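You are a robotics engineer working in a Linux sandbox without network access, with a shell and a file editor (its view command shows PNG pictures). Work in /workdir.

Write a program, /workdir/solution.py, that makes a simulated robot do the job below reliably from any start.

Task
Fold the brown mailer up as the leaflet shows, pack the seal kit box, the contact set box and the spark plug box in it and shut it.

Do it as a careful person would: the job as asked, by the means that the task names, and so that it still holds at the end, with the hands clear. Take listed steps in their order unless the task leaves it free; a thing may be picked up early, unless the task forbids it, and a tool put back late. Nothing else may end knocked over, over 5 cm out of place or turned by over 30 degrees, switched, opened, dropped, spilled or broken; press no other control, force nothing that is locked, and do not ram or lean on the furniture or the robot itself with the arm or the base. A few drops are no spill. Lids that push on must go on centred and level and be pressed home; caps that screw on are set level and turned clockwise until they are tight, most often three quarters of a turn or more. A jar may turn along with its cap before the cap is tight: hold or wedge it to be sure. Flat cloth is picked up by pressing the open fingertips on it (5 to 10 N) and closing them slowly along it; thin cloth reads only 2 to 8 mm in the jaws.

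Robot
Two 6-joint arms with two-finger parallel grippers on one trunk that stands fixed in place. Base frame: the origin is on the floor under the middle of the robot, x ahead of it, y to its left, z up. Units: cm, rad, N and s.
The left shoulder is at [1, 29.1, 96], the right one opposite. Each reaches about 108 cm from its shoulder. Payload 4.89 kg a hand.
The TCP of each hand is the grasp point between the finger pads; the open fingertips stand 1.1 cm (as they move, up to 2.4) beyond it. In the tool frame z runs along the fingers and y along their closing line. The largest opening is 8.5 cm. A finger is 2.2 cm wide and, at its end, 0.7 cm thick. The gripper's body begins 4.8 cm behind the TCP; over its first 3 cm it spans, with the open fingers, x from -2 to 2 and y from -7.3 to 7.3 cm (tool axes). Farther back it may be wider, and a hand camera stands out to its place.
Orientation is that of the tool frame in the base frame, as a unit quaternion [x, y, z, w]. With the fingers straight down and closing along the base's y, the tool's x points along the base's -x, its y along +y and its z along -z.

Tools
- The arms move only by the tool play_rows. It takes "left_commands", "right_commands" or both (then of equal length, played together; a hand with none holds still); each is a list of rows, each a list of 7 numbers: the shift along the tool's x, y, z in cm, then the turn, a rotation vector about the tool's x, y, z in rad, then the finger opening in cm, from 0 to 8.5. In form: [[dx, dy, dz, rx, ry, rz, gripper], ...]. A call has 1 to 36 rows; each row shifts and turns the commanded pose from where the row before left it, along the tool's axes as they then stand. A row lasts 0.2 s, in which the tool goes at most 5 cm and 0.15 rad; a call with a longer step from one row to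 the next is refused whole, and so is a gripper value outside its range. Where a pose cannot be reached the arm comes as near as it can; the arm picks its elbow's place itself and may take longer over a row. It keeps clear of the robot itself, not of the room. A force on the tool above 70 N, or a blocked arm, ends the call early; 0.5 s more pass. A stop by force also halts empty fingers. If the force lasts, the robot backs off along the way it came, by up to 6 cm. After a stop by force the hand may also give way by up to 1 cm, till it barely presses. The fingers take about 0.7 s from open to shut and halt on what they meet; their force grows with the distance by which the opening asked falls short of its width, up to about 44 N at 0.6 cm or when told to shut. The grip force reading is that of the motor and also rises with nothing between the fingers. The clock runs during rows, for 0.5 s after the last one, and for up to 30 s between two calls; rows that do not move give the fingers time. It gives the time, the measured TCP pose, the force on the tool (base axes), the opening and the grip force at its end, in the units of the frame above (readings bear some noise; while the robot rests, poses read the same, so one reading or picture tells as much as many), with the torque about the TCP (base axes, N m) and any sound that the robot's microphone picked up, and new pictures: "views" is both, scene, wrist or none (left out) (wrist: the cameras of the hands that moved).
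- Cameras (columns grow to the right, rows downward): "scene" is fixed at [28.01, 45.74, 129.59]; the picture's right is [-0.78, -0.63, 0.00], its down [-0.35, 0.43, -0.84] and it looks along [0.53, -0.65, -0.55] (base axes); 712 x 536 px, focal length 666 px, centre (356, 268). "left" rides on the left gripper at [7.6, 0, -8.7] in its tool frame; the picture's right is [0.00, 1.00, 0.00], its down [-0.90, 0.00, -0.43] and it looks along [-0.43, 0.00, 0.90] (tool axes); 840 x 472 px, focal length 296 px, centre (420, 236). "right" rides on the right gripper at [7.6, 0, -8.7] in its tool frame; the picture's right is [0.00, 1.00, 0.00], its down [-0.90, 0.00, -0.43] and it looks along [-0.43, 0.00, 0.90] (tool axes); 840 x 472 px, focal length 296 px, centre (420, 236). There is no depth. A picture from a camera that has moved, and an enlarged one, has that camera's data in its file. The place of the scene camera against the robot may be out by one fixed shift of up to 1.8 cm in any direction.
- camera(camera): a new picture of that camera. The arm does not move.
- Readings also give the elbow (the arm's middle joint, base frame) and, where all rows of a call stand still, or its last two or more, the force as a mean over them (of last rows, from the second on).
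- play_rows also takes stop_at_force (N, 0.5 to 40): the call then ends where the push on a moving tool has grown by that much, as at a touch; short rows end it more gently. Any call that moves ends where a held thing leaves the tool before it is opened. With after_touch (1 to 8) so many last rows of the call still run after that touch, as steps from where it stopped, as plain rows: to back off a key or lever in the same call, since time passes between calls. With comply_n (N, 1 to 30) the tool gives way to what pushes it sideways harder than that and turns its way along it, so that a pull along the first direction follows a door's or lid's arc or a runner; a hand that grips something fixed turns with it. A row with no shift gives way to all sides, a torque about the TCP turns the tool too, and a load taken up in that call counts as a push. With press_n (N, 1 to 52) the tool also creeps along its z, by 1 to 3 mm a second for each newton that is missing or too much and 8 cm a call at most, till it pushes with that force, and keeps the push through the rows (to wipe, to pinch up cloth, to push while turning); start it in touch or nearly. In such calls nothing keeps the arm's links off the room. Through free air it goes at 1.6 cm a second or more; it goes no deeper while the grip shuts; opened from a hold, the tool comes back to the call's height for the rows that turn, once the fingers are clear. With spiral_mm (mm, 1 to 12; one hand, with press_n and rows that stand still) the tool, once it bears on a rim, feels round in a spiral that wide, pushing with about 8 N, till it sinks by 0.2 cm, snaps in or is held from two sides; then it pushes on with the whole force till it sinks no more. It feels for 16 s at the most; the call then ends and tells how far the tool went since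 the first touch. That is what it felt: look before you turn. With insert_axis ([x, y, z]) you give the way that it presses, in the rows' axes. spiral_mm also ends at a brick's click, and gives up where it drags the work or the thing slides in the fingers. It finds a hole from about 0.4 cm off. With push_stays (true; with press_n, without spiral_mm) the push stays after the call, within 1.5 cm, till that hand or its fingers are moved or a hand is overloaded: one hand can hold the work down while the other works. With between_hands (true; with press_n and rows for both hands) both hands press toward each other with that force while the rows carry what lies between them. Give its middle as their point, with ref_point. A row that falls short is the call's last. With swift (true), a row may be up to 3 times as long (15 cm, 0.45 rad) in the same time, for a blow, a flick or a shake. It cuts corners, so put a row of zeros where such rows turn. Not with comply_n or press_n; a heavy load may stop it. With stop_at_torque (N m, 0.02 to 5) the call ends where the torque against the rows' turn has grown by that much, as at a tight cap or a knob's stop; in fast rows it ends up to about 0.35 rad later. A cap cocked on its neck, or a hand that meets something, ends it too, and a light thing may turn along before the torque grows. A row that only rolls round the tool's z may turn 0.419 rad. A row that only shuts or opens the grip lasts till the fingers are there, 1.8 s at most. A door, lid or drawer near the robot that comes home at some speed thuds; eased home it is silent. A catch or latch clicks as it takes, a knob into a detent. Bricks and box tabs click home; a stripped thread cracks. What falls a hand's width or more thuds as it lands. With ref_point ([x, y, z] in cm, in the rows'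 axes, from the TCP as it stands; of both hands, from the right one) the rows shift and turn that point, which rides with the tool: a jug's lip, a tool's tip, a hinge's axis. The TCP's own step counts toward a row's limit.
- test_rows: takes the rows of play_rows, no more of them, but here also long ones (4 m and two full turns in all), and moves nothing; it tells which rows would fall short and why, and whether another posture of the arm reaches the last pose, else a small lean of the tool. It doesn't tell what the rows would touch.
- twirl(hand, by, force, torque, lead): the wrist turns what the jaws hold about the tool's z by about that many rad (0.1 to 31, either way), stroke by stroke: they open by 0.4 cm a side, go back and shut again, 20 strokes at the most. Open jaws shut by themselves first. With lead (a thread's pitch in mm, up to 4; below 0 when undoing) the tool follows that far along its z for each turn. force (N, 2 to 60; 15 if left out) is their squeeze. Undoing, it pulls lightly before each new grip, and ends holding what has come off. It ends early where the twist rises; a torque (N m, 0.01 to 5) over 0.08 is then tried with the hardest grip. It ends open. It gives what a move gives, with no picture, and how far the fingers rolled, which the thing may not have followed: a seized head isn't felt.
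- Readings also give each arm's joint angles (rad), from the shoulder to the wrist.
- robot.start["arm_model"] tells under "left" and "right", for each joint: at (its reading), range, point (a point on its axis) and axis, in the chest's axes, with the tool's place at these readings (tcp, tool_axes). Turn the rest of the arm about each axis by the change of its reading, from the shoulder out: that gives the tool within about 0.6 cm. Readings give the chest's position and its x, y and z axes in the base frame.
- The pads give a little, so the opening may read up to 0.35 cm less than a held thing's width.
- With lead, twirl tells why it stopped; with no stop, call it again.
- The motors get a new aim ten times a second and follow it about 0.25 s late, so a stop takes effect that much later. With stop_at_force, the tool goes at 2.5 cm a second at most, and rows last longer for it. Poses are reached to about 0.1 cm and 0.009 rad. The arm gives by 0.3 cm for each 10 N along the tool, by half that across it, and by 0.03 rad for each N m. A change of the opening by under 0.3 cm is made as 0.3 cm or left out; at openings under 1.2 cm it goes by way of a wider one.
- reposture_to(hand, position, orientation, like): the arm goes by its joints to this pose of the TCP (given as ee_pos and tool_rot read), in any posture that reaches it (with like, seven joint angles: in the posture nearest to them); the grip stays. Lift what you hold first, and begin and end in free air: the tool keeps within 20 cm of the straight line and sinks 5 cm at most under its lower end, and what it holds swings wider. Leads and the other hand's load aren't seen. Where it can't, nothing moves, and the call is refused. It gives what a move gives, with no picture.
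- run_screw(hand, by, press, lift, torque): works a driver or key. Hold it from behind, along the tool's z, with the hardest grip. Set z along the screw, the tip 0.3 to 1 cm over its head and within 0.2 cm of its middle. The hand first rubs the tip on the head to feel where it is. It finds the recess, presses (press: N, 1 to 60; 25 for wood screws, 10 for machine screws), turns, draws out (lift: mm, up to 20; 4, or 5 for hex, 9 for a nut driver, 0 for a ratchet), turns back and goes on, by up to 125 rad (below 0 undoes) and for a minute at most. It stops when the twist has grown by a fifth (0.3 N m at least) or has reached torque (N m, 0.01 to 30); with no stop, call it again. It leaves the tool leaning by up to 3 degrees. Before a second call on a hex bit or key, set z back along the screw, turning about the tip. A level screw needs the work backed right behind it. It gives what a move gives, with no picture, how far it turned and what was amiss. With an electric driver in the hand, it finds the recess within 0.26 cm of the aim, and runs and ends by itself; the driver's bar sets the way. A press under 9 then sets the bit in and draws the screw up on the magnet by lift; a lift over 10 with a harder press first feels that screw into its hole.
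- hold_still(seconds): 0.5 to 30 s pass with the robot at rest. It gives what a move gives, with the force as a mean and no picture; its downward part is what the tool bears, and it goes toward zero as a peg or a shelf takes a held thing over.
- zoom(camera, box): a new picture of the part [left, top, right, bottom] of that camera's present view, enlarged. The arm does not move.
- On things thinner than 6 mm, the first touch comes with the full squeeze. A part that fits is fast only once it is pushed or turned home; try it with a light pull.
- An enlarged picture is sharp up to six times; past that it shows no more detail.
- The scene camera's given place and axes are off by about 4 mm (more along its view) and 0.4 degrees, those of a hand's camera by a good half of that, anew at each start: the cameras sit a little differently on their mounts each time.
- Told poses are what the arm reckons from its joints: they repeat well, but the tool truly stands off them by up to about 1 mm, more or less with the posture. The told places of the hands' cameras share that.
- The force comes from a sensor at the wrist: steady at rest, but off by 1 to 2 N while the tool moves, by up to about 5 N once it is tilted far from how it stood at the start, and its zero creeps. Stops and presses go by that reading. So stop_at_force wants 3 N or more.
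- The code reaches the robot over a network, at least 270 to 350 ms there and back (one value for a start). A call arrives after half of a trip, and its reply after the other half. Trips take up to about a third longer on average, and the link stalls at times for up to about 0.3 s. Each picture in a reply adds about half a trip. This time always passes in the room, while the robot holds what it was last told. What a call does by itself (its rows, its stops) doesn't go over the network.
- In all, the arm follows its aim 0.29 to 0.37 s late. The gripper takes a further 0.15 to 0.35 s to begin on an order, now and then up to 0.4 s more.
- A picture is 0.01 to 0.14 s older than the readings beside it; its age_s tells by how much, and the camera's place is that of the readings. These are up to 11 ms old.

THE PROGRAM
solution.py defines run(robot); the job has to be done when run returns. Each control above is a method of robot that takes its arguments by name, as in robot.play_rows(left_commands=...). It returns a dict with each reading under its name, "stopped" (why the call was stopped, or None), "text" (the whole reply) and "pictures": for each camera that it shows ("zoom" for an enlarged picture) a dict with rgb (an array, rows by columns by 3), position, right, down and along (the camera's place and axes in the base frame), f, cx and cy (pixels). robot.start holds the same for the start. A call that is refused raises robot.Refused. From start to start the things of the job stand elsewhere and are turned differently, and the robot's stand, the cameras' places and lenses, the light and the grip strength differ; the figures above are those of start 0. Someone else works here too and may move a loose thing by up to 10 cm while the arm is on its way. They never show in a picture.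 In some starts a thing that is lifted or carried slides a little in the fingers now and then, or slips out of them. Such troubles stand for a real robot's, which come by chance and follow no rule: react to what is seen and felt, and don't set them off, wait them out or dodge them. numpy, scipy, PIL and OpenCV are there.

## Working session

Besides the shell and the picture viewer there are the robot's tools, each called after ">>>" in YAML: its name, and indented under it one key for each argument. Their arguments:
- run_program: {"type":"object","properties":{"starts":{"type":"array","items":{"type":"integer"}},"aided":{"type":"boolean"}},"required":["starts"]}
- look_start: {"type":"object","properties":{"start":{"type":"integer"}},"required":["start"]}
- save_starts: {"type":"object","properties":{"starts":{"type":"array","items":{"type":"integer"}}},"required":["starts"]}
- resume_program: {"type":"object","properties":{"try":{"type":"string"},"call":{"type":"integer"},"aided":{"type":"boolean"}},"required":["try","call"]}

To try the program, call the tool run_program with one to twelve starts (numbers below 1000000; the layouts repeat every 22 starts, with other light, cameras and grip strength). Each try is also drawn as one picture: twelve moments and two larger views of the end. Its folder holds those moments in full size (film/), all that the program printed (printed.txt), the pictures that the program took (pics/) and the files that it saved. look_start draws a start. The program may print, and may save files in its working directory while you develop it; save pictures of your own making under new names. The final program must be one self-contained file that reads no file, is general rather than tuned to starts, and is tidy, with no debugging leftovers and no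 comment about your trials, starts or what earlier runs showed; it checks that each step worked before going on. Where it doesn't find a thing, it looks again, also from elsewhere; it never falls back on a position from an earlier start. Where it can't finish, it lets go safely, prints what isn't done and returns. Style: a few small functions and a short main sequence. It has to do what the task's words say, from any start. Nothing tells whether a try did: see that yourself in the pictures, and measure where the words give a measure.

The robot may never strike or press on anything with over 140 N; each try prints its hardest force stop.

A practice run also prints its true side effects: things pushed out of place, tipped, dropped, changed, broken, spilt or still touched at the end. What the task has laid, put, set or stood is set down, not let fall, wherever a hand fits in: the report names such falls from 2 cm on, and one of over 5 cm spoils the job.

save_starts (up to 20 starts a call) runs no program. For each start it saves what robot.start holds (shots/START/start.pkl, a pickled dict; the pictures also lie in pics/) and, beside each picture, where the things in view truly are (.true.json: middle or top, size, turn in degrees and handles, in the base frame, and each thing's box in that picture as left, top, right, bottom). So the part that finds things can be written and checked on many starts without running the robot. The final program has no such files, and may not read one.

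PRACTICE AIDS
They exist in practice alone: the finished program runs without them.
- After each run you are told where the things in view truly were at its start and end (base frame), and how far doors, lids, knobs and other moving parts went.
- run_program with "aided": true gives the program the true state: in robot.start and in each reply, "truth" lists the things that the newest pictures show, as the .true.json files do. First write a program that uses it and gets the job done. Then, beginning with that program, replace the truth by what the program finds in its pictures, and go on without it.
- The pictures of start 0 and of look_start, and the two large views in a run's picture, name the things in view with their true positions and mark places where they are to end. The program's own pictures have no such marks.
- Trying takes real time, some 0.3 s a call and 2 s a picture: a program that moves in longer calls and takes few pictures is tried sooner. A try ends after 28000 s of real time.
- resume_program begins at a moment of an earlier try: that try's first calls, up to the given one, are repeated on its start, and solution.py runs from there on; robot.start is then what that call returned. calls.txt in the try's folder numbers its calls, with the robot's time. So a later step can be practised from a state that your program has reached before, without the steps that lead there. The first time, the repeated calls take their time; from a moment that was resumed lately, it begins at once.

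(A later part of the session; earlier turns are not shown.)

```bash
cd /workdir/dev/f; cat a_model.py b_arms.py
```

```text
"""Fold the mailer blank up, pack the three small boxes in it and shut it.

Lengths are in cm and angles in degrees. Most moves are given in the mailer's frame: its origin is on the table
under the middle of the mailer's base, u runs toward the lid, v to the left and z up. Folded card springs back, so
every crease is folded well past the angle at which it is to stay.
"""
import re
from collections import namedtuple
from contextlib import suppress
from itertools import product

import cv2
import numpy as np
from scipy.spatial.transform import Rotation

HANDS = {"left": 1, "right": -1}
TABLE = 74.0        # height of the table top, as a first guess: the hands feel for it
BOARD = 0.3         # thickness of the card


class Trouble(Exception):
    """A step has gone wrong and has to be looked at again."""


# ---------------------------------------------------------------- geometry

def vec(*numbers):
    return np.array(numbers, float)


def sin(angle):
    return np.sin(np.radians(angle))


def cos(angle):
    return np.cos(np.radians(angle))


def wrap(angle, period=360):
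    return (angle + period / 2) % period - period / 2


def blend(x, xs, *columns):
    """Each column of values, interpolated at x."""
    return [float(np.interp(x, xs, column)) for column in columns]


def turn(axis, angle):
    return cv2.Rodrigues(vec(*axis) * np.radians(angle))[0]


def yawed(angle):
    return turn((0, 0, 1), angle)


def to_room(frame, points):
    """Points on the table, given in a frame (x, y, yaw), in the robot's base frame."""
    return np.asarray(points, float) @ yawed(frame[2])[:2, :2].T + frame[:2]


def to_frame(frame, points):
    return (np.asarray(points, float) - frame[:2]) @ yawed(frame[2])[:2, :2]


def panels():
    """The blank's panels: name -> (parent, point on the crease, way out from the crease, outline when flat)."""
    def both(half):
        return half + [(u, -v) for u, v in reversed(half)]

    table = {"base": (None, None, None, both([(-5.65, 9.82), (5.65, 9.82)])),
             "front": ("base", (-5.65, 0), (-1, 0), both([(-11.4, 9.5), (-5.65, 9.5)])),
             "back": ("base", (5.65, 0), (1, 0), both([(5.65, 9.5), (11.4, 9.5)])),
             "lid": ("back", (11.4, 0), (1, 0), both([(11.4, 8.7), (22.4, 8.7)])),
             "tuck": ("lid", (22.4, 0), (1, 0), both([(22.4, 8.3), (25.6, 8.3), (26.9, 7.8), (27.6, 6.4)]))}
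    ear = [(5.9, 9.5), (5.9, 14.75), (9.7, 14.75), (11.1, 12.2), (11.1, 9.5)]
    wing = [(11.6, 8.7), (12.6, 10.9), (14.8, 12.75), (16.6, 13.62), (20, 13.62), (21.8, 8.7)]
    for side, end in ((1, ""), (-1, "_r")):
        for name, parent, outline in (("front_ear", "front", [(-u, v) for u, v in ear]),
                                      ("back_ear", "back", ear),
                                      ("wing", "lid", wing),
                                      ("outer", "base", [(-5.8, 9.82), (5.8, 9.82), (5.8, 15.65), (-5.8, 15.65)]),
                                      ("top", "outer" + end, [(-5.6, 15.65), (5.6, 15.65), (5.6, 16.3), (-5.6, 16.3)]),
                                      ("inner", "top" + end, [(-5.4, 16.3), (5.4, 16.3), (5.1, 22.05), (-5.1, 22.05)])):
            table[name + end] = (parent, (0, side * outline[0][1]), (0, side), [(u, side * v) for u, v in outline])
    return table


PANELS = panels()


def panel_pose(name, folds):
    """Rotation and shift that take a panel's middle plane from the flat blank to its place at these fold angles."""
    parent, crease, out, _ = PANELS[name]
    if parent is None:
        return np.eye(3), vec(0, 0, BOARD / 2)
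    rot, shift = panel_pose(parent, folds)
    fold, crease = turn((out[1], -out[0], 0), folds.get(name, 0)), vec(*crease, 0)
    return rot @ fold, shift + rot @ (crease - fold @ crease)


def outside(name, u, v, **folds):
    """The place of a point on a panel's outer face, and the panel's axes (the third one points inward)."""
    rot, shift = panel_pose(name, folds)
    return rot @ vec(u, v, -BOARD / 2) + shift, rot


def sided(name, side):
    return name if side > 0 else name + "_r"


# ---------------------------------------------------------------- waypoints

Way = namedtuple("Way", "tcp rot grip rows")
TIP = np.array([(x, y * half, z) for x in (-1.07, 1.07) for y in (-1, 1) for half, z in ((0.42, 0), (0.7, -0.4))])
FLANK = (-1.07, 0, 0)       # the edge of the shut fingertips on the side away from the camera


def tool(lean_u=0, lean_v=0, spin=0):
    """Fingers down, the hand leaning toward +u and +v. At spin 0 the jaws shut along v, the camera on the -u side."""
    return turn((-lean_v, lean_u, 0), 1) @ yawed(spin) @ np.diag([-1.0, 1, -1])


def finger_length(grip):
    """How far the fingertips stand beyond the TCP at this opening."""
    return float(np.interp(grip, [0, 2, 4.5, 6.5, 8.5], [2.36, 2.39, 2.16, 1.75, 1.08]))


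def at(point, rot, grip=0, rows=1, spot=(0, 0, 0)):
    """The middle of the fingertips, or a spot given from there in the tool's axes, at this point."""
    return Way(vec(*point) - rot @ (vec(*spot) + vec(0, 0, finger_length(grip))), rot, grip, rows)


def against(point, normal, rot, gap=0, rows=1):
    """The shut fingertips just touching the plane that has this point and normal."""
    return at(point + normal * (gap - (TIP @ rot.T @ normal).min()), rot, rows=rows)


def onto(u, v, z, rot, rows=1):
    """The lowest corner of the shut fingertips at this height."""
    return against(vec(u, v, z), vec(0, 0, 1), rot, rows=rows)


def touch(name, u, v, rot, gap=0, rows=1, **folds):
    """The shut fingertips on the outer face of a panel."""
    point, axes = outside(name, u, v, **folds)
    return against(point, -axes[:, 2], rot, gap, rows)


def press(u, v, rot, depth=1.2, height=BOARD):
    """Come down on the card and hold it: the arm gives, so that 1.2 cm too deep is about 20 N."""
    return [onto(u, v, height + 0.8, rot), onto(u, v, height, rot, 2), onto(u - 0.12 * depth, v, height - depth, rot, 2)]


def raised(way, height, grip=None, u=0, v=0):
    return way._replace(tcp=way.tcp + vec(u, v, height), grip=way.grip if grip is None else grip)


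def mirrored(ways):
    flip = np.diag([1.0, -1, 1])
    return [way._replace(tcp=flip @ way.tcp, rot=flip @ way.rot @ flip) for way in ways]


# ---------------------------------------------------------------- the arms

ROOM = vec(0, 0, 0)


def between(start, ways, step, swing):
    """One waypoint for each row, on the way from start through these waypoints."""
    stations = [start]
    for way in ways:
        place, rot = stations[-1][:2]
        shift, twist = way.tcp - place, Rotation.from_matrix(rot.T @ way.rot).as_rotvec()
        count = int(max(way.rows, np.ceil(max(np.linalg.norm(shift) / step, np.linalg.norm(twist) / swing) - 1e-6)))
        stations += [Way(place + shift * part, rot @ Rotation.from_rotvec(twist * part).as_matrix(), way.grip, 1)
                     for part in np.arange(1, count + 1) / count]
    return stations[1:]


def row(start, end):
    twist = Rotation.from_matrix(start.rot.T @ end.rot).as_rotvec()
    return [float(x) for x in (*(start.rot.T @ (end.tcp - start.tcp)), *twist, end.grip)]


class Arms:
    """Plays waypoints on both arms. A frame is (x, y, yaw) on the table; the default one is the mailer's."""

    def __init__(self, robot):
        self.robot, self.reply = robot, robot.start
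        self.frame = vec(0, 0, 0)
        self.table = {hand: TABLE for hand in HANDS}
        self.aim = {hand: Way(*self.reading(hand), float(np.clip(self.width(hand), 0, 8.5)), 1) for hand in HANDS}
        self.clicks, self.carrier = 0, None

    def reading(self, hand):
        return vec(*self.reply[hand + "_ee_pos"]), Rotation.from_quat(self.reply[hand + "_tool_rot"]).as_matrix()

    def width(self, hand):
        return self.reply[hand + "_gripper_width"]

    def holds(self, hand):
        return self.width(hand) > max(1.5, self.aim[hand].grip + 0.05) and self.reply[hand + "_gripper_force"] > 1.5

    def here(self, hand):
        """The hand's aim, as a waypoint in the frame ROOM."""
        return raised(self.aim[hand], -self.table[hand])

    def catch_up(self):
        """Where a free hand rests away from its aim, as after a stop, take its reading as the aim."""
        for hand, aim in self.aim.items():
            place, rot = self.reading(hand)
            moved = np.linalg.norm(place - aim.tcp) > 0.13
            turned = Rotation.from_matrix(aim.rot.T @ rot).magnitude() > 0.015
            self.aim[hand] = aim._replace(tcp=place if moved else aim.tcp, rot=rot if turned else aim.rot)

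    def send(self, paths, feel):
        call = {"stop_at_force": feel} if feel else {}
        for hand, path in paths.items():
            call[hand + "_commands"] = [row(start, end) for start, end in zip([self.aim[hand]] + path, path)]
        self.reply = self.robot.play_rows(views="none", **call)
        self.aim.update({hand: path[-1] for hand, path in paths.items()})
        self.clicks += sum(line.count("click") for line in self.reply["text"].splitlines() if "heard" in line)
        return self.reply["stopped"]

    def follow(self, ways, step, swing, feel):
        """Play {hand: waypoints in the robot's base frame}. With feel (N), tell whether the hand met something."""
        paths = {hand: between(self.aim[hand], path, step, swing) for hand, path in ways.items()}
        count = max(len(path) for path in paths.values())
        paths = {hand: path + path[-1:] * (count - len(path)) for hand, path in paths.items()}
        for first in range(0, count, 36):
            stopped = self.send({hand: path[first:first + 36] for hand, path in paths.items()}, feel)
            if not stopped:
                continue
            rest = {hand: [aim] for hand, aim in self.aim.items()}
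            self.catch_up()
            if feel and "force" in stopped:
                return True
            if self.carrier or "left the tool" not in stopped:
                raise Trouble(stopped)
            # Card that bore on the open jaws has come free. That is no mishap, but it has halted both hands.
            done = first + int((re.findall(r"row (\d+)", stopped) or [1])[0])
            rest.update({hand: path[min(done, count - 1):] for hand, path in paths.items()})
            return self.follow(rest, step * 1.01, swing * 1.01, feel)
        for hand in paths:
            if np.linalg.norm(self.reading(hand)[0] - self.aim[hand].tcp) > 2.5:
                self.aim[hand] = Way(*self.reading(hand), self.aim[hand].grip, 1)
                raise Trouble(f"the {hand} hand fell short of its aim")
        return False

    def play(self, ways, frame=None, step=4.0, swing=0.14, feel=None):
        """Play {hand: waypoints in the frame}, at most step cm and swing rad a row."""
        x, y, yaw = self.frame if frame is None else frame
        axes = yawed(yaw)
        return self.follow({hand: [way._replace(tcp=vec(x, y, self.table[hand]) + axes @ way.tcp, rot=axes @ way.rot)
                                   for way in path] for hand, path in ways.items() if path}, step, swing, feel)

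    def move(self, lead=(), aide=(), side=1, **options):
        """Waypoints for the left hand (lead) and the right one (aide); on side -1, their mirror image."""
        ways = {"left": lead, "right": aide} if side > 0 else {"left": mirrored(aide), "right": mirrored(lead)}
        return self.play(ways, **options)

    def both(self, ways, **options):
        return self.move(ways, mirrored(ways), **options)

    def let_go(self):
        """Set down what is carried, ease any grip and draw both hands back along their fingers and up."""
        carrier, self.carrier = self.carrier, None
        with suppress(Trouble):
            if carrier and self.holds(carrier):
                here = self.here(carrier)
                self.play({carrier: [raised(here, 2.5 - here.tcp[2])]}, ROOM, step=0.4, feel=4)
        ways = {hand: self.here(hand)._replace(grip=min(self.width(hand) + 1.5, 8.5) * (self.width(hand) > 0.2), rows=2)
                for hand in HANDS}
        with suppress(Trouble):
            self.play({hand: [way] for hand, way in ways.items()}, ROOM)
        for hand, way in ways.items():
            back = way.tcp - way.rot[:, 2] * np.clip(22 - way.tcp[2], 0, 9)
            ways[hand] = [way._replace(tcp=back, rows=4), way._replace(tcp=vec(*back[:2], max(back[2], 26)))]
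        with suppress(Trouble):
            self.play(ways, ROOM)
```

```bash
cd /workdir/dev/f; cat c_vision.py
```

```text
# ---------------------------------------------------------------- seeing
# Things are found by their outlines: a model is drawn into each picture and moved till it covers the thing's colour.

Box = namedtuple("Box", "pose size")
Kind = namedtuple("Kind", "size colour put final")      # put: where it is set down in the mailer; final: pushed to
BOXES = {"seal kit box": Kind((6.0, 4.5, 1.8), "green", -2.4, -5.15),
         "contact set box": Kind((5.8, 4.0, 1.8), "blue", 2.6, 5.4),
         "spark plug box": Kind((8.8, 2.4, 2.2), "yellow", 0.25, 0.25)}
GOOD_FIT, FAIR_FIT = 0.006, 0.04       # shares of an outline's area that are drawn amiss


def morph(mask, operation, size):
    return cv2.morphologyEx(mask.astype(np.uint8), operation, np.ones((size, size), np.uint8)) > 0


def tints(rgb):
    """How warm and how green each pixel is, whatever its brightness, and that brightness."""
    smooth = cv2.GaussianBlur(rgb.astype(np.float32), (0, 0), 0.8) + 4
    red, green, blue = np.log(smooth).transpose(2, 0, 1)
    return red - blue, green - (red + blue) / 2, smooth.max(axis=2)


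def table_tints(rgb):
    """The tints of the blue-grey table top, which give this camera's colour cast."""
    warm, green, bright = tints(rgb)
    top = (warm < np.percentile(warm[bright > 55], 15) + 0.15) & (bright > 55)
    return np.median(warm[top]), np.median(green[top])


class View:
    """A picture from a hand's camera, with its pixels sorted by colour."""

    def __init__(self, hand, picture, cast, mount, table):
        self.hand, self.focus, self.centre = hand, picture["f"], vec(picture["cx"], picture["cy"]) - 0.5
        self.told = vec(*picture["position"]) - (0, 0, table), np.array([picture[k] for k in ("right", "down", "along")], float)
        self.remount(mount)
        warm, green, bright = tints(picture["rgb"])
        warm, green, self.bright = warm - cast[0], green - cast[1], bright
        colours = {"green": (green > 0.13) & (warm < 0.5), "blue": (warm < -0.22) & (np.abs(green) < 0.13),
                   "yellow": (green > 0.17 * np.maximum(warm, 0.75)) & (warm > 0.55)}
        self.colours = {name: morph(mask & (bright > 25), cv2.MORPH_OPEN, 2) for name, mask in colours.items()}
        plain = ~morph(np.any(list(self.colours.values()), axis=0), cv2.MORPH_DILATE, 9)
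        self.top = morph(plain & (warm < 0.2) & (bright > 30), cv2.MORPH_OPEN, 3)
        card = morph(plain & (warm > 0.58) & (bright > 25), cv2.MORPH_OPEN, 3)
        self.known = morph(self.top | card, cv2.MORPH_CLOSE, 7) & plain
        self.card, self.clutter = self.known & (warm > 0.42), None

    def remount(self, error):
        """Allow for an error of the camera's mount: a shift and a turn, in the camera's own axes."""
        place, axes = self.told
        self.place, self.axes = place + error[:3] @ axes, turn(error[3:], 1) @ axes

    def project(self, points):
        """The pixels of those points (x, y, height over the table) that are in front of the camera."""
        seen = (points - self.place) @ self.axes.T
        seen = seen[seen[:, 2] > 1]
        return seen[:, :2] / seen[:, 2:] * self.focus + self.centre

    def ground(self, pixels, height=0.0):
        """Where the rays of these pixels come down to this height."""
        rays = (pixels - self.centre) / self.focus @ self.axes[:2] + self.axes[2]
        return self.place[:2] + rays[..., :2] * ((self.place[2] - height) / np.maximum(-rays[..., 2:], 1e-3))

    def sample(self, mask, places):
        """The mask's values at these places on the table; false outside the picture."""
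        seen = (np.c_[places, np.zeros(len(places))] - self.place) @ self.axes.T
        pixels = np.round(seen[:, :2] / np.maximum(seen[:, 2:], 1e-3) * self.focus + self.centre).astype(int)
        inside = np.all((pixels >= 0) & (pixels < mask.shape[::-1]), axis=1)
        column, line = (pixels * inside[:, None]).T
        return inside & mask[line, column]


class Blot:
    """The pixels of a view that a thing covers, and those of which it is known whether it does."""

    def __init__(self, view, covered, known, margin):
        left, top, width, height = cv2.boundingRect(covered.astype(np.uint8))
        self.view, self.corner = view, np.maximum(vec(left, top) - margin, 0).astype(int)
        window = np.s_[self.corner[1]:top + height + margin, self.corner[0]:left + width + margin]
        self.covered, self.known = (mask[window].astype(np.uint8) * 255 for mask in (covered, known))

    def drawn(self, solids):
        canvas = np.zeros_like(self.known)
        for solid in solids:
            pixels = self.view.project(solid) - self.corner
            if len(pixels) > 2:
                cv2.fillConvexPoly(canvas, cv2.convexHull(np.round(pixels * 16).astype(np.int32)), 255, shift=4)
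        return canvas & self.known

    def misfit(self, solids, blur):
        """The drawn solids less the covered pixels, blurred over so many pixels."""
        size = [max(round(side / blur), 1) for side in self.known.shape[::-1]]
        drawn, covered = (cv2.resize(mask, size, interpolation=cv2.INTER_AREA) for mask in (self.drawn(solids), self.covered))
        return cv2.GaussianBlur((drawn.astype(np.float32) - covered) / 255, (5, 5), 0.9).ravel()


def misfit(blots, solids, blur):
    return np.concatenate([blot.misfit(solids, blur) for blot in blots])


def mismatch(blots, solids, blur=3):
    """The share of the covered pixels that is drawn amiss."""
    return float(np.sum(misfit(blots, solids, blur) ** 2) * blur ** 2 / max(sum(np.count_nonzero(b.covered) for b in blots), 1))


def refine(errors, start, steps, spreads, blurs):
    """Gauss-Newton on errors(x, blur). Steps shift the outline by about a pixel; x is within about spreads of start."""
    x, pull = np.array(start, float), 0.3 / np.square(spreads)
    for blur in blurs:
        nudges = np.asarray(steps) * blur * 0.6
        slopes = np.array([errors(x + nudge, blur) - errors(x - nudge, blur) for nudge in np.diag(nudges)]) / (2 * nudges[:, None])
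        change = np.linalg.solve(slopes @ slopes.T + np.diag(pull), slopes @ errors(x, blur) + pull * (x - start))
        x -= np.clip(change, -4 * nudges, 4 * nudges)
    return x


def slab(outline):
    """Points along the edges of both faces of a flat panel."""
    edges = zip(outline, outline[1:] + outline[:1])
    rim = np.concatenate([np.linspace(a, b, int(np.hypot(*(vec(*a) - b)) / 2) + 1, endpoint=False) for a, b in edges])
    return np.concatenate([np.c_[rim, np.full(len(rim), face)] for face in (-0.4 * BOARD, 0.4 * BOARD)])


SLABS = {name: slab(panel[3]) for name, panel in PANELS.items()}


def mailer_solids(frame, folds):
    axes, poses = yawed(frame[2]), {name: panel_pose(name, folds) for name in PANELS}
    return [SLABS[name] @ (axes @ rot).T + axes @ shift + (*frame[:2], 0) for name, (rot, shift) in poses.items()]


def box_solids(box):
    corners = np.array([(a, b, c) for a in (-0.5, 0.5) for b in (-0.5, 0.5) for c in (0, 1)]) * box.size
    return [np.c_[to_room(box.pose, corners[:, :2]), corners[:, 2]]]


def card_blot(view, edge, earlier=None):
    """The largest patch of card over the table and the patches near it, as against bare table.

    What an earlier view showed as clutter, such as the brown drawings on the leaflet, is left out.
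    """
    places = view.ground(np.dstack(np.meshgrid(*(np.arange(side) for side in view.card.shape[::-1]))))
    over_table = (places[..., 0] > edge + 0.7) & (places[..., 0] < edge + 70) & (np.abs(places[..., 1]) < 50)
    card = view.card & over_table
    if earlier:
        card[card] = ~earlier.sample(earlier.clutter, places[card])
    count, labels, stats, middles = cv2.connectedComponentsWithStats(card.astype(np.uint8))
    keep = np.zeros(count, bool)
    if count > 1:
        middles = view.ground(middles[1:])
        keep[1:] = np.linalg.norm(middles - middles[np.argmax(stats[1:, cv2.CC_STAT_AREA])], axis=1) < 24
    return Blot(view, keep[labels], keep[labels] | view.known & ~view.card & over_table, 60)


def mark_clutter(view, frame, folds):
    """Note what this view shows in the colour of card, besides the mailer."""
    everywhere = np.ones_like(view.card)
    mailer = Blot(view, everywhere, everywhere, 0).drawn(mailer_solids(frame, folds))
    view.clutter = morph(view.card & ~morph(mailer, cv2.MORPH_DILATE, 11), cv2.MORPH_DILATE, 21) & (mailer == 0)
    return view


def bent(folds):
    return [name for name, angle in folds.items() if abs(angle) > 3]


def fit_mailer(blots, frame, folds, loose=(), blurs=(8, 5, 3, 2, 2)):
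    """The mailer's frame and fold angles, starting from these; the angles named in loose are fitted too."""
    def state(x):
        return x[:3], {**folds, **dict(zip(loose, x[3:]))}

    return state(refine(lambda x, blur: misfit(blots, mailer_solids(*state(x)), blur), [*frame, *(folds[name] for name in loose)],
                        [0.12, 0.12, 0.4] + [1.2] * len(loose), [10, 10, 30] + [4] * len(loose), blurs))


def search_mailer(blots, folds):
    """The mailer's frame when nothing is known of it: each heading is tried, about the middle of the card."""
    def middle(masks):
        places = np.concatenate([blot.view.ground(np.argwhere(mask)[::7, ::-1] + blot.corner) for blot, mask in zip(blots, masks)])
        return places.mean(axis=0) if len(places) else vec(0, 0)

    seen, frames = middle([blot.covered for blot in blots]), []
    for yaw in range(-180, 180, 30):
        frame = vec(*seen, yaw)
        for _ in range(3):
            frame[:2] += np.clip(seen - middle([blot.drawn(mailer_solids(frame, folds)) for blot in blots]), -6, 6)
        frames.append(fit_mailer(blots, frame, folds, blurs=(24, 16, 12, 8, 5))[0])
    return min(frames, key=lambda frame: mismatch(blots, mailer_solids(frame, folds)))


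def read_folds(blots, frame, folds, names):
    """Swing each of these panels to where it fits best. One that is hidden keeps the angle that it has."""
    folds = dict(folds)
    for name in names:
        angles = np.r_[folds[name], np.arange(-40, 101, 10)]
        errors = [np.sum(misfit(blots, mailer_solids(frame, {**folds, name: angle}), 3) ** 2) for angle in angles]
        folds[name] = float(angles[np.argmin(errors + 4 * (angles != folds[name]) + 0.02 * np.abs(angles - folds[name]))])
    return folds


def track_mailer(blots, frame, folds, expected):
    """The mailer's frame and folds after a step that should have left the expected angles, and the mismatch."""
    stages = [{**folds, **{name: folds[name] + part * (angle - folds[name]) for name, angle in expected.items()}}
              for part in ((1, 0.5, 0) if expected else (1,))]
    best = (frame, folds, 1.0)
    for search in (False, True):
        for stage in stages:
            place, state = fit_mailer(blots, search_mailer(blots, stage) if search else frame, stage, blurs=(12, 8, 5))
            loose = sorted({*bent(state), *expected})
            for blurs in ((12, 8, 5), (6, 4, 3), (3, 2, 2)):
                place, state = fit_mailer(blots, place, read_folds(blots, place, state, expected), loose, blurs)
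            amiss = mismatch(blots, mailer_solids(place, state))
            if amiss < 0.8 * best[2]:
                best = (vec(*place[:2], wrap(place[2])), state, amiss)
            if best[2] < GOOD_FIT:
                return best
    return best


def fit_mounts(blots, frame, folds):
    """The errors of the cameras' mounts, from views of the mailer from several sides."""
    def errors(x, blur):
        mounts = dict(zip(HANDS, x[3:].reshape(2, 6)))
        for blot in blots:
            blot.view.remount(mounts[blot.view.hand])
        return misfit(blots, mailer_solids(x[:3], folds), blur)

    best = refine(errors, [*frame] + [0] * 12, [0.12, 0.12, 0.4] + [0.12, 0.12, 0.25, 0.2, 0.2, 0.3] * 2,
                  [10, 10, 30] + [0.2] * 12, (5, 3, 2, 2, 2))
    errors(best, 2)
    return best[:3], dict(zip(HANDS, best[3:].reshape(2, 6)))


def box_blots(view, colour, edge):
    """The patches of this colour that lie over the table and are of a box's size. Glare counts as unknown."""
    patches = morph(view.colours[colour], cv2.MORPH_CLOSE, 13).astype(np.uint8)
    count, labels, stats, middles = cv2.connectedComponentsWithStats(patches)
    for label in 1 + np.argsort(-stats[1:, cv2.CC_STAT_AREA])[:4]:
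        hull = cv2.convexHull(np.argwhere(labels == label)[:, ::-1].astype(np.int32))
        x, y = view.ground(middles[label], 1.5)
        if (stats[label, cv2.CC_STAT_AREA] > 80 and edge < x < edge + 65 and abs(y) < 55
                and 4 < cv2.contourArea(view.ground(hull[:, 0], 1.5).astype(np.float32)) < 90):
            covered = cv2.fillConvexPoly(np.zeros_like(patches), hull, 1) > 0
            around = view.bright[view.known & morph(covered, cv2.MORPH_DILATE, 61)]
            shade = view.bright / (np.median(around) if len(around) else 100)
            yield vec(x, y), Blot(view, covered, covered | (view.known | (shade > 0.65)) & (shade < 1.3), 90)


def find_box(views, kind, edge):
    """The box, lying flat or on its side, from the view that shows it best; None if no view shows enough of it."""
    length, width, height = kind.size
    sizes = [kind.size] + [(length, height, width)] * (width - height > 1)
    best = (0.2, None)
    for view in views:
        for (middle, blot), size, yaw in product(box_blots(view, kind.colour, edge), sizes, (0, 45, 90, 135)):
            box = Box(refine(lambda x, blur: blot.misfit(box_solids(Box(x, size)), blur), [*middle, yaw],
                             [0.1, 0.1, 2], [5, 5, 90], (12, 8, 6, 4, 3, 2, 2)), size)
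            area = cv2.contourArea(cv2.convexHull(view.project(box_solids(box)[0]).astype(np.float32)))
            shown = min(np.count_nonzero(blot.covered) / area, 0.9) * (1 if size == kind.size else 0.7)
            best = max(best, (shown - 3 * mismatch([blot], box_solids(box), 2), box), key=lambda entry: entry[0])
    return best[1]


def table_edge(views):
    """Where the table top begins; its edge lies square to the robot. Views that miss the edge put it too far off."""
    xs, ys = np.arange(30, 80, 0.2), np.arange(-45, 45, 0.5)
    places, edges = np.dstack(np.meshgrid(xs, ys, indexing="ij")).reshape(-1, 2), []
    for view in views:
        share = view.sample(view.top, places).reshape(len(xs), -1).mean(axis=1)
        edges.append(xs[np.argmax(np.r_[np.lib.stride_tricks.sliding_window_view(share, 25).min(axis=1) > 0.2, True])])
    return float(sorted(edges)[1])
```

```bash
cd /workdir/dev/f; cat d_fold.py f_lid.py
```

```text
# ---------------------------------------------------------------- folding

HOLDER = tool(0, -22, 90)
HOLD = (0, -3.3)
OVER_HOLD = at((0, -4, 10), HOLDER)
ASIDE = at((-8, 24, 16), tool())


def lift_edge(arms, flank, hinge, length, angle, side=1):
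    """Get a fingertip under a flap that lies flat; flank(out, z, lean) is the fingertips' edge, out from the middle.

    The flap is first prised up by friction on its edge and let go, which leaves it bent off the table. Then the
    finger comes in lower than the edge and leans back, so that the edge slides up on it.
    """
    edge, radius = hinge + length, length - 0.38
    arc = [flank(hinge + radius * cos(a), radius * sin(a)) for a in np.linspace(0, angle, 7)[1:]]
    arms.move([flank(edge + 1, 8), flank(edge + 1, 1), flank(edge + 1, -0.12)._replace(rows=4)], side=side)
    arms.move([flank(hinge + radius, -0.12)], side=side, step=0.25)
    arms.move(arc, side=side, step=0.45)
    arms.move([flank(edge + 1.5, radius * sin(angle)), flank(edge + 1.5, 1), flank(edge + 1, 0.1)], side=side, step=1.5)
    arms.move([flank(edge - 0.3, 0.1), flank(edge - 0.65, 0.5, 12), flank(edge - 1.1, 1.1, 28), flank(edge - 1.75, 1.7, 41)],
              side=side, step=0.5, swing=0.08)


def start_walls(job):
    """Break the creases of the back and the front wall, so that both stand up a little and can be got at.

    With the back wall held down, the front edge is lifted till the base stands upright. When the base is pressed down
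    again, the front wall comes to rest on the waiting finger.
    """
    arms, v = job.arms, 2
    holder, presser, pusher, bender = tool(18, -25, 90), tool(10, -30), tool(-40), tool(-42, 15)

    def flank(out, z, lean=0):
        return at((-out, v, z), tool(-lean), spot=FLANK)

    def under(angle, rows=1):
        normal = vec(-sin(angle), 0, -cos(angle))
        return against(vec(5.65 - 15.8 * cos(angle), v, BOARD / 2 + 15.8 * sin(angle)), normal, pusher, BOARD / 2, rows)

    def base(angle):
        return onto(5.65 - 4.15 * cos(angle), 1, 4.15 * sin(angle) + BOARD, presser)

    def front(angle, radius=4.8):
        return touch("front", -5.65 - radius, 3, bender, front=angle)

    job.approach([flank(12.4, 8)], [at((8, -12, 16), tool(9, -15, 45)), onto(10.1, v, 5, holder)])
    arms.move(aide=press(10.1, v, holder, 1.5))
    lift_edge(arms, flank, -5.65, 17.05, 26)
    arms.move([under(a) for a in (14, 26, 38, 50, 62, 74, 84, 90)] + [under(90, 2)], step=2)
    arms.move([under(70), under(50), under(30), onto(-10, 3, 0.4, tool(-42, 12))], step=3)
    arms.move(aide=[onto(10.1, v, 2, holder), onto(8, 1, 7, tool(18, -28, 45)), onto(4.5, 1, 6, presser), base(55)], step=2)
    arms.move(aide=[base(40), base(25), base(10), onto(1.35, 1, -1.2, presser, 4)], step=0.6)
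    arms.move([front(30, 5.3), front(45, 5.1), front(60, 4.9), front(75), front(85)], step=0.7)
    arms.move([front(65), front(38, 5.3), at((-14, 8, 8), bender), ASIDE], step=3)
    arms.move(aide=[onto(1.5, 1, 1.5, presser, 2), onto(0.5, -3, 12, presser)])


def fold_back_wall(job):
    """Raise the lid by its wing, slide down it to the back wall and fold that nearly flat on the base."""
    arms = job.arms
    holder, lifter, upper, lower = tool(-36, -24, 10), tool(0, 35, -158), tool(14, 18, -158), tool(8, 20, -158)

    def wing(angle, behind=0):
        return at(vec(5.65 + 15.1 * cos(angle) + behind, 11.3, 15.1 * sin(angle)) + lifter[:, 2] * 2.6, lifter, spot=FLANK)

    def back(angle, radius=4.5, v=1.5, rot=lower):
        return touch("back", 5.65 + radius, v, rot, back=angle)

    job.approach([at((10, 24, 22), tool(0, 20, -120)), at((22.5, 19, 17), lifter)], [onto(-2.4, -4.5, 9, holder)])
    arms.move([wing(18, 1.2)], press(-2.4, -3.5, holder, 1.5))
    arms.move([wing(a) for a in (22, 30, 40, 50, 60, 72, 85)]
              + [back(98, 12.5, 9.3, lifter), back(108, 11.5, 7.5, tool(8, 30, -158)), back(112, 9, 4, upper),
                 back(113, rot=upper), back(121, rot=upper)], step=1.2)
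    arms.move([back(a) for a in (135, 150, 160, 172)] + [back(172)._replace(rows=3)], step=0.45)
    arms.move([back(150), back(130, rot=upper), at((7, 1.5, 4.8), upper), at((13, 6, 4), tool(8, 35, -158))], step=1.5)
    arms.move([at((15, 18, 6), tool(8, 35, -158)), at((12, 28, 14), tool(0, 10, -100)), ASIDE])
    arms.move(aide=[onto(-2.4, -3.5, 1.5, holder, 2), onto(-3.5, -6, 12, holder)])


def fold_front_wall(job):
    """Fold the front wall nearly flat on the base."""
    arms, holder, v = job.arms, tool(-8, -30), 3

    def hand(angle):
        return tool(*blend(angle, [50, 122, 165], [-42, -30, -22], [18, 24, 24]))

    def front(angle, rows=1):
        return touch("front", -10.25, v, hand(angle), rows=rows, front=angle)

    job.approach([at((-14, v + 3, 8), hand(0))], [onto(1.5, -3.5, 10, holder)])
    arms.move([at((-12.8, v, 1.8), hand(0)), front(38)], press(2.6, -1.5, holder, 1.6))
    arms.move([front(a) for a in range(60, 151, 15)], step=0.7)
    arms.move([front(160), front(172), front(172, 3)], step=0.5)
    arms.move([front(a) for a in (150, 130, 110, 90, 70)] + [at((-13, 8, 10), hand(70))], step=2)
    arms.move([ASIDE], [onto(2.6, -1.5, 1.5, holder, 2), onto(0.5, -4, 12, holder)])


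def fold_ears(job, side):
    """Fold the back ear and the front ear of one side in against their walls."""
    arms, stages = job.arms, [-30, 30, 90, 135, 175]
    leans = {"back": ([0, -5, -15, -22, -22], [48, 45, 35, 22, 15], [-10, 0, 0, 0, 0]),
             "front": ([-15, -10, 0, 8, 12], [10, 20, 30, 22, 15])}

    def hand(wall, angle):
        return tool(*blend(angle, stages, *leans[wall]))

    def ear(wall, angle, radius=3.7, height=2.2, gap=0):
        give, = blend(angle, [-35, 20, 90, 160], [0, 5, 0, -12])
        u = (5.65 + height) * (1 if wall == "back" else -1)
        return touch(wall + "_ear", u, 9.5 + radius, hand(wall, angle), gap, **{wall: 85 + give, wall + "_ear": angle})

    sweep = range(-10, 171, 15)
    job.approach([at((4, 26, 12), hand("back", 0))], [OVER_HOLD], side)
    arms.move([at((12, 20, 4), hand("back", 0)), ear("back", -52, 4.7, 1.6, 0.3)], press(*HOLD, HOLDER), side)
    arms.move([ear("back", -30, 4.4, 1.8)] + [ear("back", a) for a in sweep], side=side, step=1.2)
    arms.move([ear("back", 150), at((1, 4.5, 3), hand("back", 170)), at((0, 5, 9), hand("back", 170)),
               at((-10, 12, 9), hand("front", -50)), ear("front", -55, 4.2, gap=0.3)], side=side, step=2.5)
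    arms.move([ear("front", -30, 4.2)] + [ear("front", a) for a in sweep], side=side, step=1.2)
    arms.move([ear("front", 150), at((-1, 4.5, 3), hand("front", 170)), at((-1, 5, 10), hand("front", 170))],
              side=side, step=3)
    arms.move([ASIDE], [onto(*HOLD, 1.5, HOLDER, 2), OVER_HOLD], side)


def straighten_walls(arms, side):
    """Nudge the front and the back wall upright, so that the ears lie where the side wall rolls over them."""
    fore, hind = tool(-15, 10), tool(5, 65)

    def front(angle, rows=1):
        return touch("front", -10.2, 6, fore, rows=rows, front=angle)

    def wing(angle, v=11.9, rows=1):
        return touch("wing", 16.5, v, hind, rows=rows, back=angle, lid=-16)

    arms.move([at((-12, 12, 8), fore), front(55), front(75), front(94), front(94, 2), front(70), at((-11, 14, 9), fore),
               at((5, 22, 10), tool(0, 45)), wing(50, 17), wing(50), wing(65), wing(80), wing(99), wing(99, rows=2),
               wing(80), wing(80, 17), at((5, 23, 10), tool(0, 30, -45))], side=side, step=3)


def raise_side(arms, side):
    """Push a flat side flap up against the ears and bend its inner wall over them."""
    def flank(out, z, lean=0):
        return at((0, out, z), tool(0, lean, -90), spot=FLANK)

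    def under(angle, radius, lean=42):
        return flank(9.82 + radius * cos(angle), radius * sin(angle), lean)

    def inner(outer, bend, rot, radius):
        return touch("inner", 0, 16.3 + radius, rot, outer=outer, top=max(bend - 14, bend / 2), inner=min(14, bend / 2))

    lift_edge(arms, flank, 16, 5.95, 45, side)
    arms.move([under(13, 9.8), under(22, 8.5), under(36, 8.3), under(50, 8.3, 38)], side=side, step=1)
    arms.move([inner(65, 15, tool(0, 30, -80), 2.2), inner(88, 15, tool(0, 25, -55), 2),
               inner(90, 40, tool(0, 15, -25), 1.8), inner(90, 65, tool(0, 5), 1.8), inner(90, 85, tool(), 2)],
              side=side, step=1.2)
    arms.move([at((0, 8, 9), tool()), at((0, 9, 14), tool())], side=side, step=2)


def roll_side(job, side):
    """Roll a side wall's inner wall down over the ears, pinch the two together and press the tabs into their slots.

    The pinch brings the tabs over the slots; they drop in when it is let go while the other hand bears on the ridge.
    """
    arms, hand, seater = job.arms, "left" if side > 0 else "right", tool(-1, -27, 31)
    height, clicks = 3.3, arms.clicks

    def jaws(v, z, grip, lean_u=0, lean_v=0, rows=2):
        """The tip of the outer finger at v and z."""
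        return at((-0.5, v, z), tool(lean_u, lean_v), grip, rows, (0, grip / 2, 0))

    job.approach([at((-8, 20, 14), tool())], [OVER_HOLD], side)
    arms.move(aide=press(*HOLD, HOLDER), side=side)
    if job.folds[sided("outer", side)] < 20:
        if job.folds[sided("outer", -side)] < 45:
            straighten_walls(arms, side)
        raise_side(arms, side)
    arms.move([jaws(22, 14, 4.1, 0, 25), jaws(22, 4.3, 4.1, 0, 40)], side=side)
    arms.move([jaws(10.2, 4.3, 4.1, 0, 40), jaws(10.3, 4.2, 4.1, 0, 20), jaws(10.4, 3.8, 4.1)], side=side, step=1, swing=0.08)
    arms.move([jaws(10.4, 3.1, 3.6), jaws(11.3, 3.1, 3.6, rows=3), jaws(11.3, 3.3, 3.6, -38)], side=side)
    arms.move([jaws(10.85, 3.3, 2.7, -38), jaws(10.4, 3.3, 1.8, -38)], side=side)
    arms.move([jaws(9.5, height, 0, -38)], side=side)
    if arms.width(hand) > 1.02:      # the tabs have caught on the floor
        height += 0.7
        arms.move([jaws(9.5, height, 0, -38, rows=4)], side=side)
    job.expect(0.7 < arms.width(hand) < 1.2, "the side wall is not between the jaws")
    arms.move(aide=[onto(*HOLD, 1.5, HOLDER, 2), at((1, -2, 9), tool(0, -25, 45)), onto(3.1, 6, 8.5, seater)]
              + press(3.1, 9.4, seater, 1.9, 6.1), side=side)
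    release = jaws(10.8, height, 2.6, -38, rows=3)
    arms.move([release], side=side)
    arms.move([raised(release, 6.5, u=-5)], side=side, step=2)
    arms.move([ASIDE], [onto(3.1, 9.4, 7.5, seater, 2), onto(2, 0, 11, seater)], side)
    job.tabs[side] += arms.clicks - clicks


# ---------------------------------------------------------------- the lid

def edge_on(name, u, v, slant, grip, short=0, rows=1, **folds):
    """The jaws astride a panel, the fingers lying in its plane; slant is their angle to the panel's u."""
    point, axes = outside(name, u, v, **folds)
    along, shut = -axes @ vec(cos(slant), sin(slant), 0), -axes[:, 2]
    return Way(point - shut * BOARD / 2 - along * (short + 2.36), np.c_[np.cross(shut, along), shut, along], grip, rows)


def crease_flaps(job):
    """Fold the tuck while the other hand pinches the lid; then take one wing in each hand and fold them in turn."""
    arms, stand = job.arms, {"back": 89, "lid": job.folds["lid"]}

    def lid(grip, short=0, rows=1):
        return edge_on("lid", 19.4, 7, 62, grip, short, rows, **stand)

    def wing(angle, grip=0, short=0, rows=1):
        return edge_on("wing", 16.9, 10.4, 66, grip, short, rows, wing=angle, **stand)

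    def tuck(angle):
        return touch("tuck", 26.5, 0, tool(*blend(angle, [0, 110], [-2, -8]), 15), tuck=angle, **stand)

    job.approach([at((2, 14, 26), tool(0, 20)), at((13, 6, 25), tool(-4, 20))],
                 mirrored([at((4, 24, 20), tool(10, 40, -60), 7), lid(7, 9)]))
    arms.move(aide=mirrored([lid(7, 0, 4)]))
    arms.move(aide=mirrored([lid(0, 0, 2)]))
    job.expect(0.15 < arms.width("right") < 0.7, "the lid is not between the jaws")
    arms.move([at((13.5, 0, 23), tool(-4, 15)), tuck(-20)])
    arms.move([tuck(a) for a in range(0, 113, 14)], step=1.2)
    arms.move([tuck(90), tuck(60), at((6, 4, 25), tool(0, 20)), at((6, 20, 23), tool(10, 35, -50), 4),
               wing(0, 4, 8), wing(0, 4, 0, 4)], step=3)
    arms.move([wing(0, rows=2)])
    arms.move(aide=mirrored([lid(2, 0, 2)]))
    arms.move(aide=mirrored([lid(2, 3.5, 3), wing(0, 2, 1.5, 3), wing(0, 2, 0, 2)]))
    arms.move(aide=mirrored([wing(0, rows=2)]))
    job.expect(all(0.15 < arms.width(hand) < 0.7 for hand in HANDS), "a wing is not between the jaws")
    left = (15, 30, 45, 60, 75, 90, 106, 122, 122, 107, 92, 77, 62, 62, 62, 62, 62, 62)
    right = (10, 20, 30, 40, 45, 50, 52, 54, 54, 69, 84, 99, 114, 122, 122, 102, 82, 62)
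    arms.move([wing(a, rows=3) for a in left], mirrored([wing(a, rows=3) for a in right]))
    arms.both([wing(62, 2.5, rows=2)])
    arms.both([wing(62, 2.5, 7, 4), at((-1, 18, 18), tool(-20, 20, -60), 3)])


def lid_corner(angle, along, out=0, off=0, rows=1):
    """Open jaws over the crease of a wing: one finger holds the wing in, the other one lies on the lid."""
    axes = outside("lid", 0, 0, back=89, lid=angle)[1]
    point = outside("wing", 11.4 + along, 11.3, back=89, lid=angle, wing=100)[0] + vec(0, out, 0) - axes[:, 2] * off
    inward, shut = axes @ vec(0, -cos(25), sin(25)), -axes @ vec(0, sin(25), cos(25))
    fingers = inward * sin(66) - axes[:, 0] * cos(66)
    across = np.cross(shut, fingers)
    return at(point, np.c_[across, shut, fingers], 3, rows, (1.07 * np.sign(across @ inward), -1.5, 0))


def shut_lid(job):
    """Bring the lid down with the wings held in, steer the tuck in behind the front wall and press the lid home.

    The lid would spring open again, so one hand always keeps it down while the other one changes its place.
    """
    arms, start, grip, stopper = job.arms, job.folds["lid"], 3.6, tool(16, -34, 90)

    def tuck(lid, angle, radius, lean=-25):
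        point = outside("tuck", 22.4 + radius, 0, back=89, lid=lid, tuck=angle)[0]
        return at(point, tool(lean, 0, -90), grip, spot=(0, -grip / 2, 0))

    def top(lid, behind, lean, rows=1):
        point = outside("lid", 22.4 - behind, 0, back=89, lid=lid)[0]
        return at(point, tool(lean, 0, -90), grip, rows, (0, grip / 2, 0))

    def backstop(gap, z=3.5, rows=1):
        return touch("back", 5.65 + z, 0, stopper, gap, rows, back=89)

    leave = [lid_corner(58, 6.6, 2, 0.3, 2), lid_corner(58, 7, 8, 2)]
    job.approach([lid_corner(start, 9, 9)], mirrored([lid_corner(start, 9, 9)]))
    arms.both([lid_corner(start, 8.3, 3.5)])
    arms.both([lid_corner(start, 8.3)], step=0.5)
    arms.both([lid_corner(a, *blend(a, [-16, 25, 58], [8.3, 6.9, 6.6])) for a in np.linspace(start, 58, 8)[1:]]
              + [lid_corner(58, 6.6, 0.5, rows=2)], step=1, swing=0.1)
    arms.move(leave + [at((-2, 16, 20), tool(0, 20, -90), grip), at((-4, 0, 19), tool(-10, 0, -90), grip),
                       tuck(42, 56, 2.5, -16)])
    arms.move([tuck(50, 56, 2.6, -20), tuck(57, 60, 2.7)], step=0.7)
    arms.move(aide=mirrored(leave) + [at((12, -12, 10), stopper), backstop(2.5, 5), backstop(0.1, rows=3)])
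    arms.move([tuck(57, a, 2.7) for a in (78, 90, 104, 117)]
              + [tuck(63, 117, 2.7, -27), tuck(68, 115, 2.4, -27), tuck(73, 110, 2)], step=0.55)
    arms.move([top(76, 2.2, -10), top(80, 2, 0), top(86, 1.8, 3), top(93, 1.8, 3, 3)], step=0.5, swing=0.1)
    arms.move([at((-5.5, 0, 10), tool(0, 0, -90), grip, 4), at((-6, 20, 16), tool())],
              [backstop(2.5, 5, 3), at((10, -18, 14), tool(0, -10, 45))])
```

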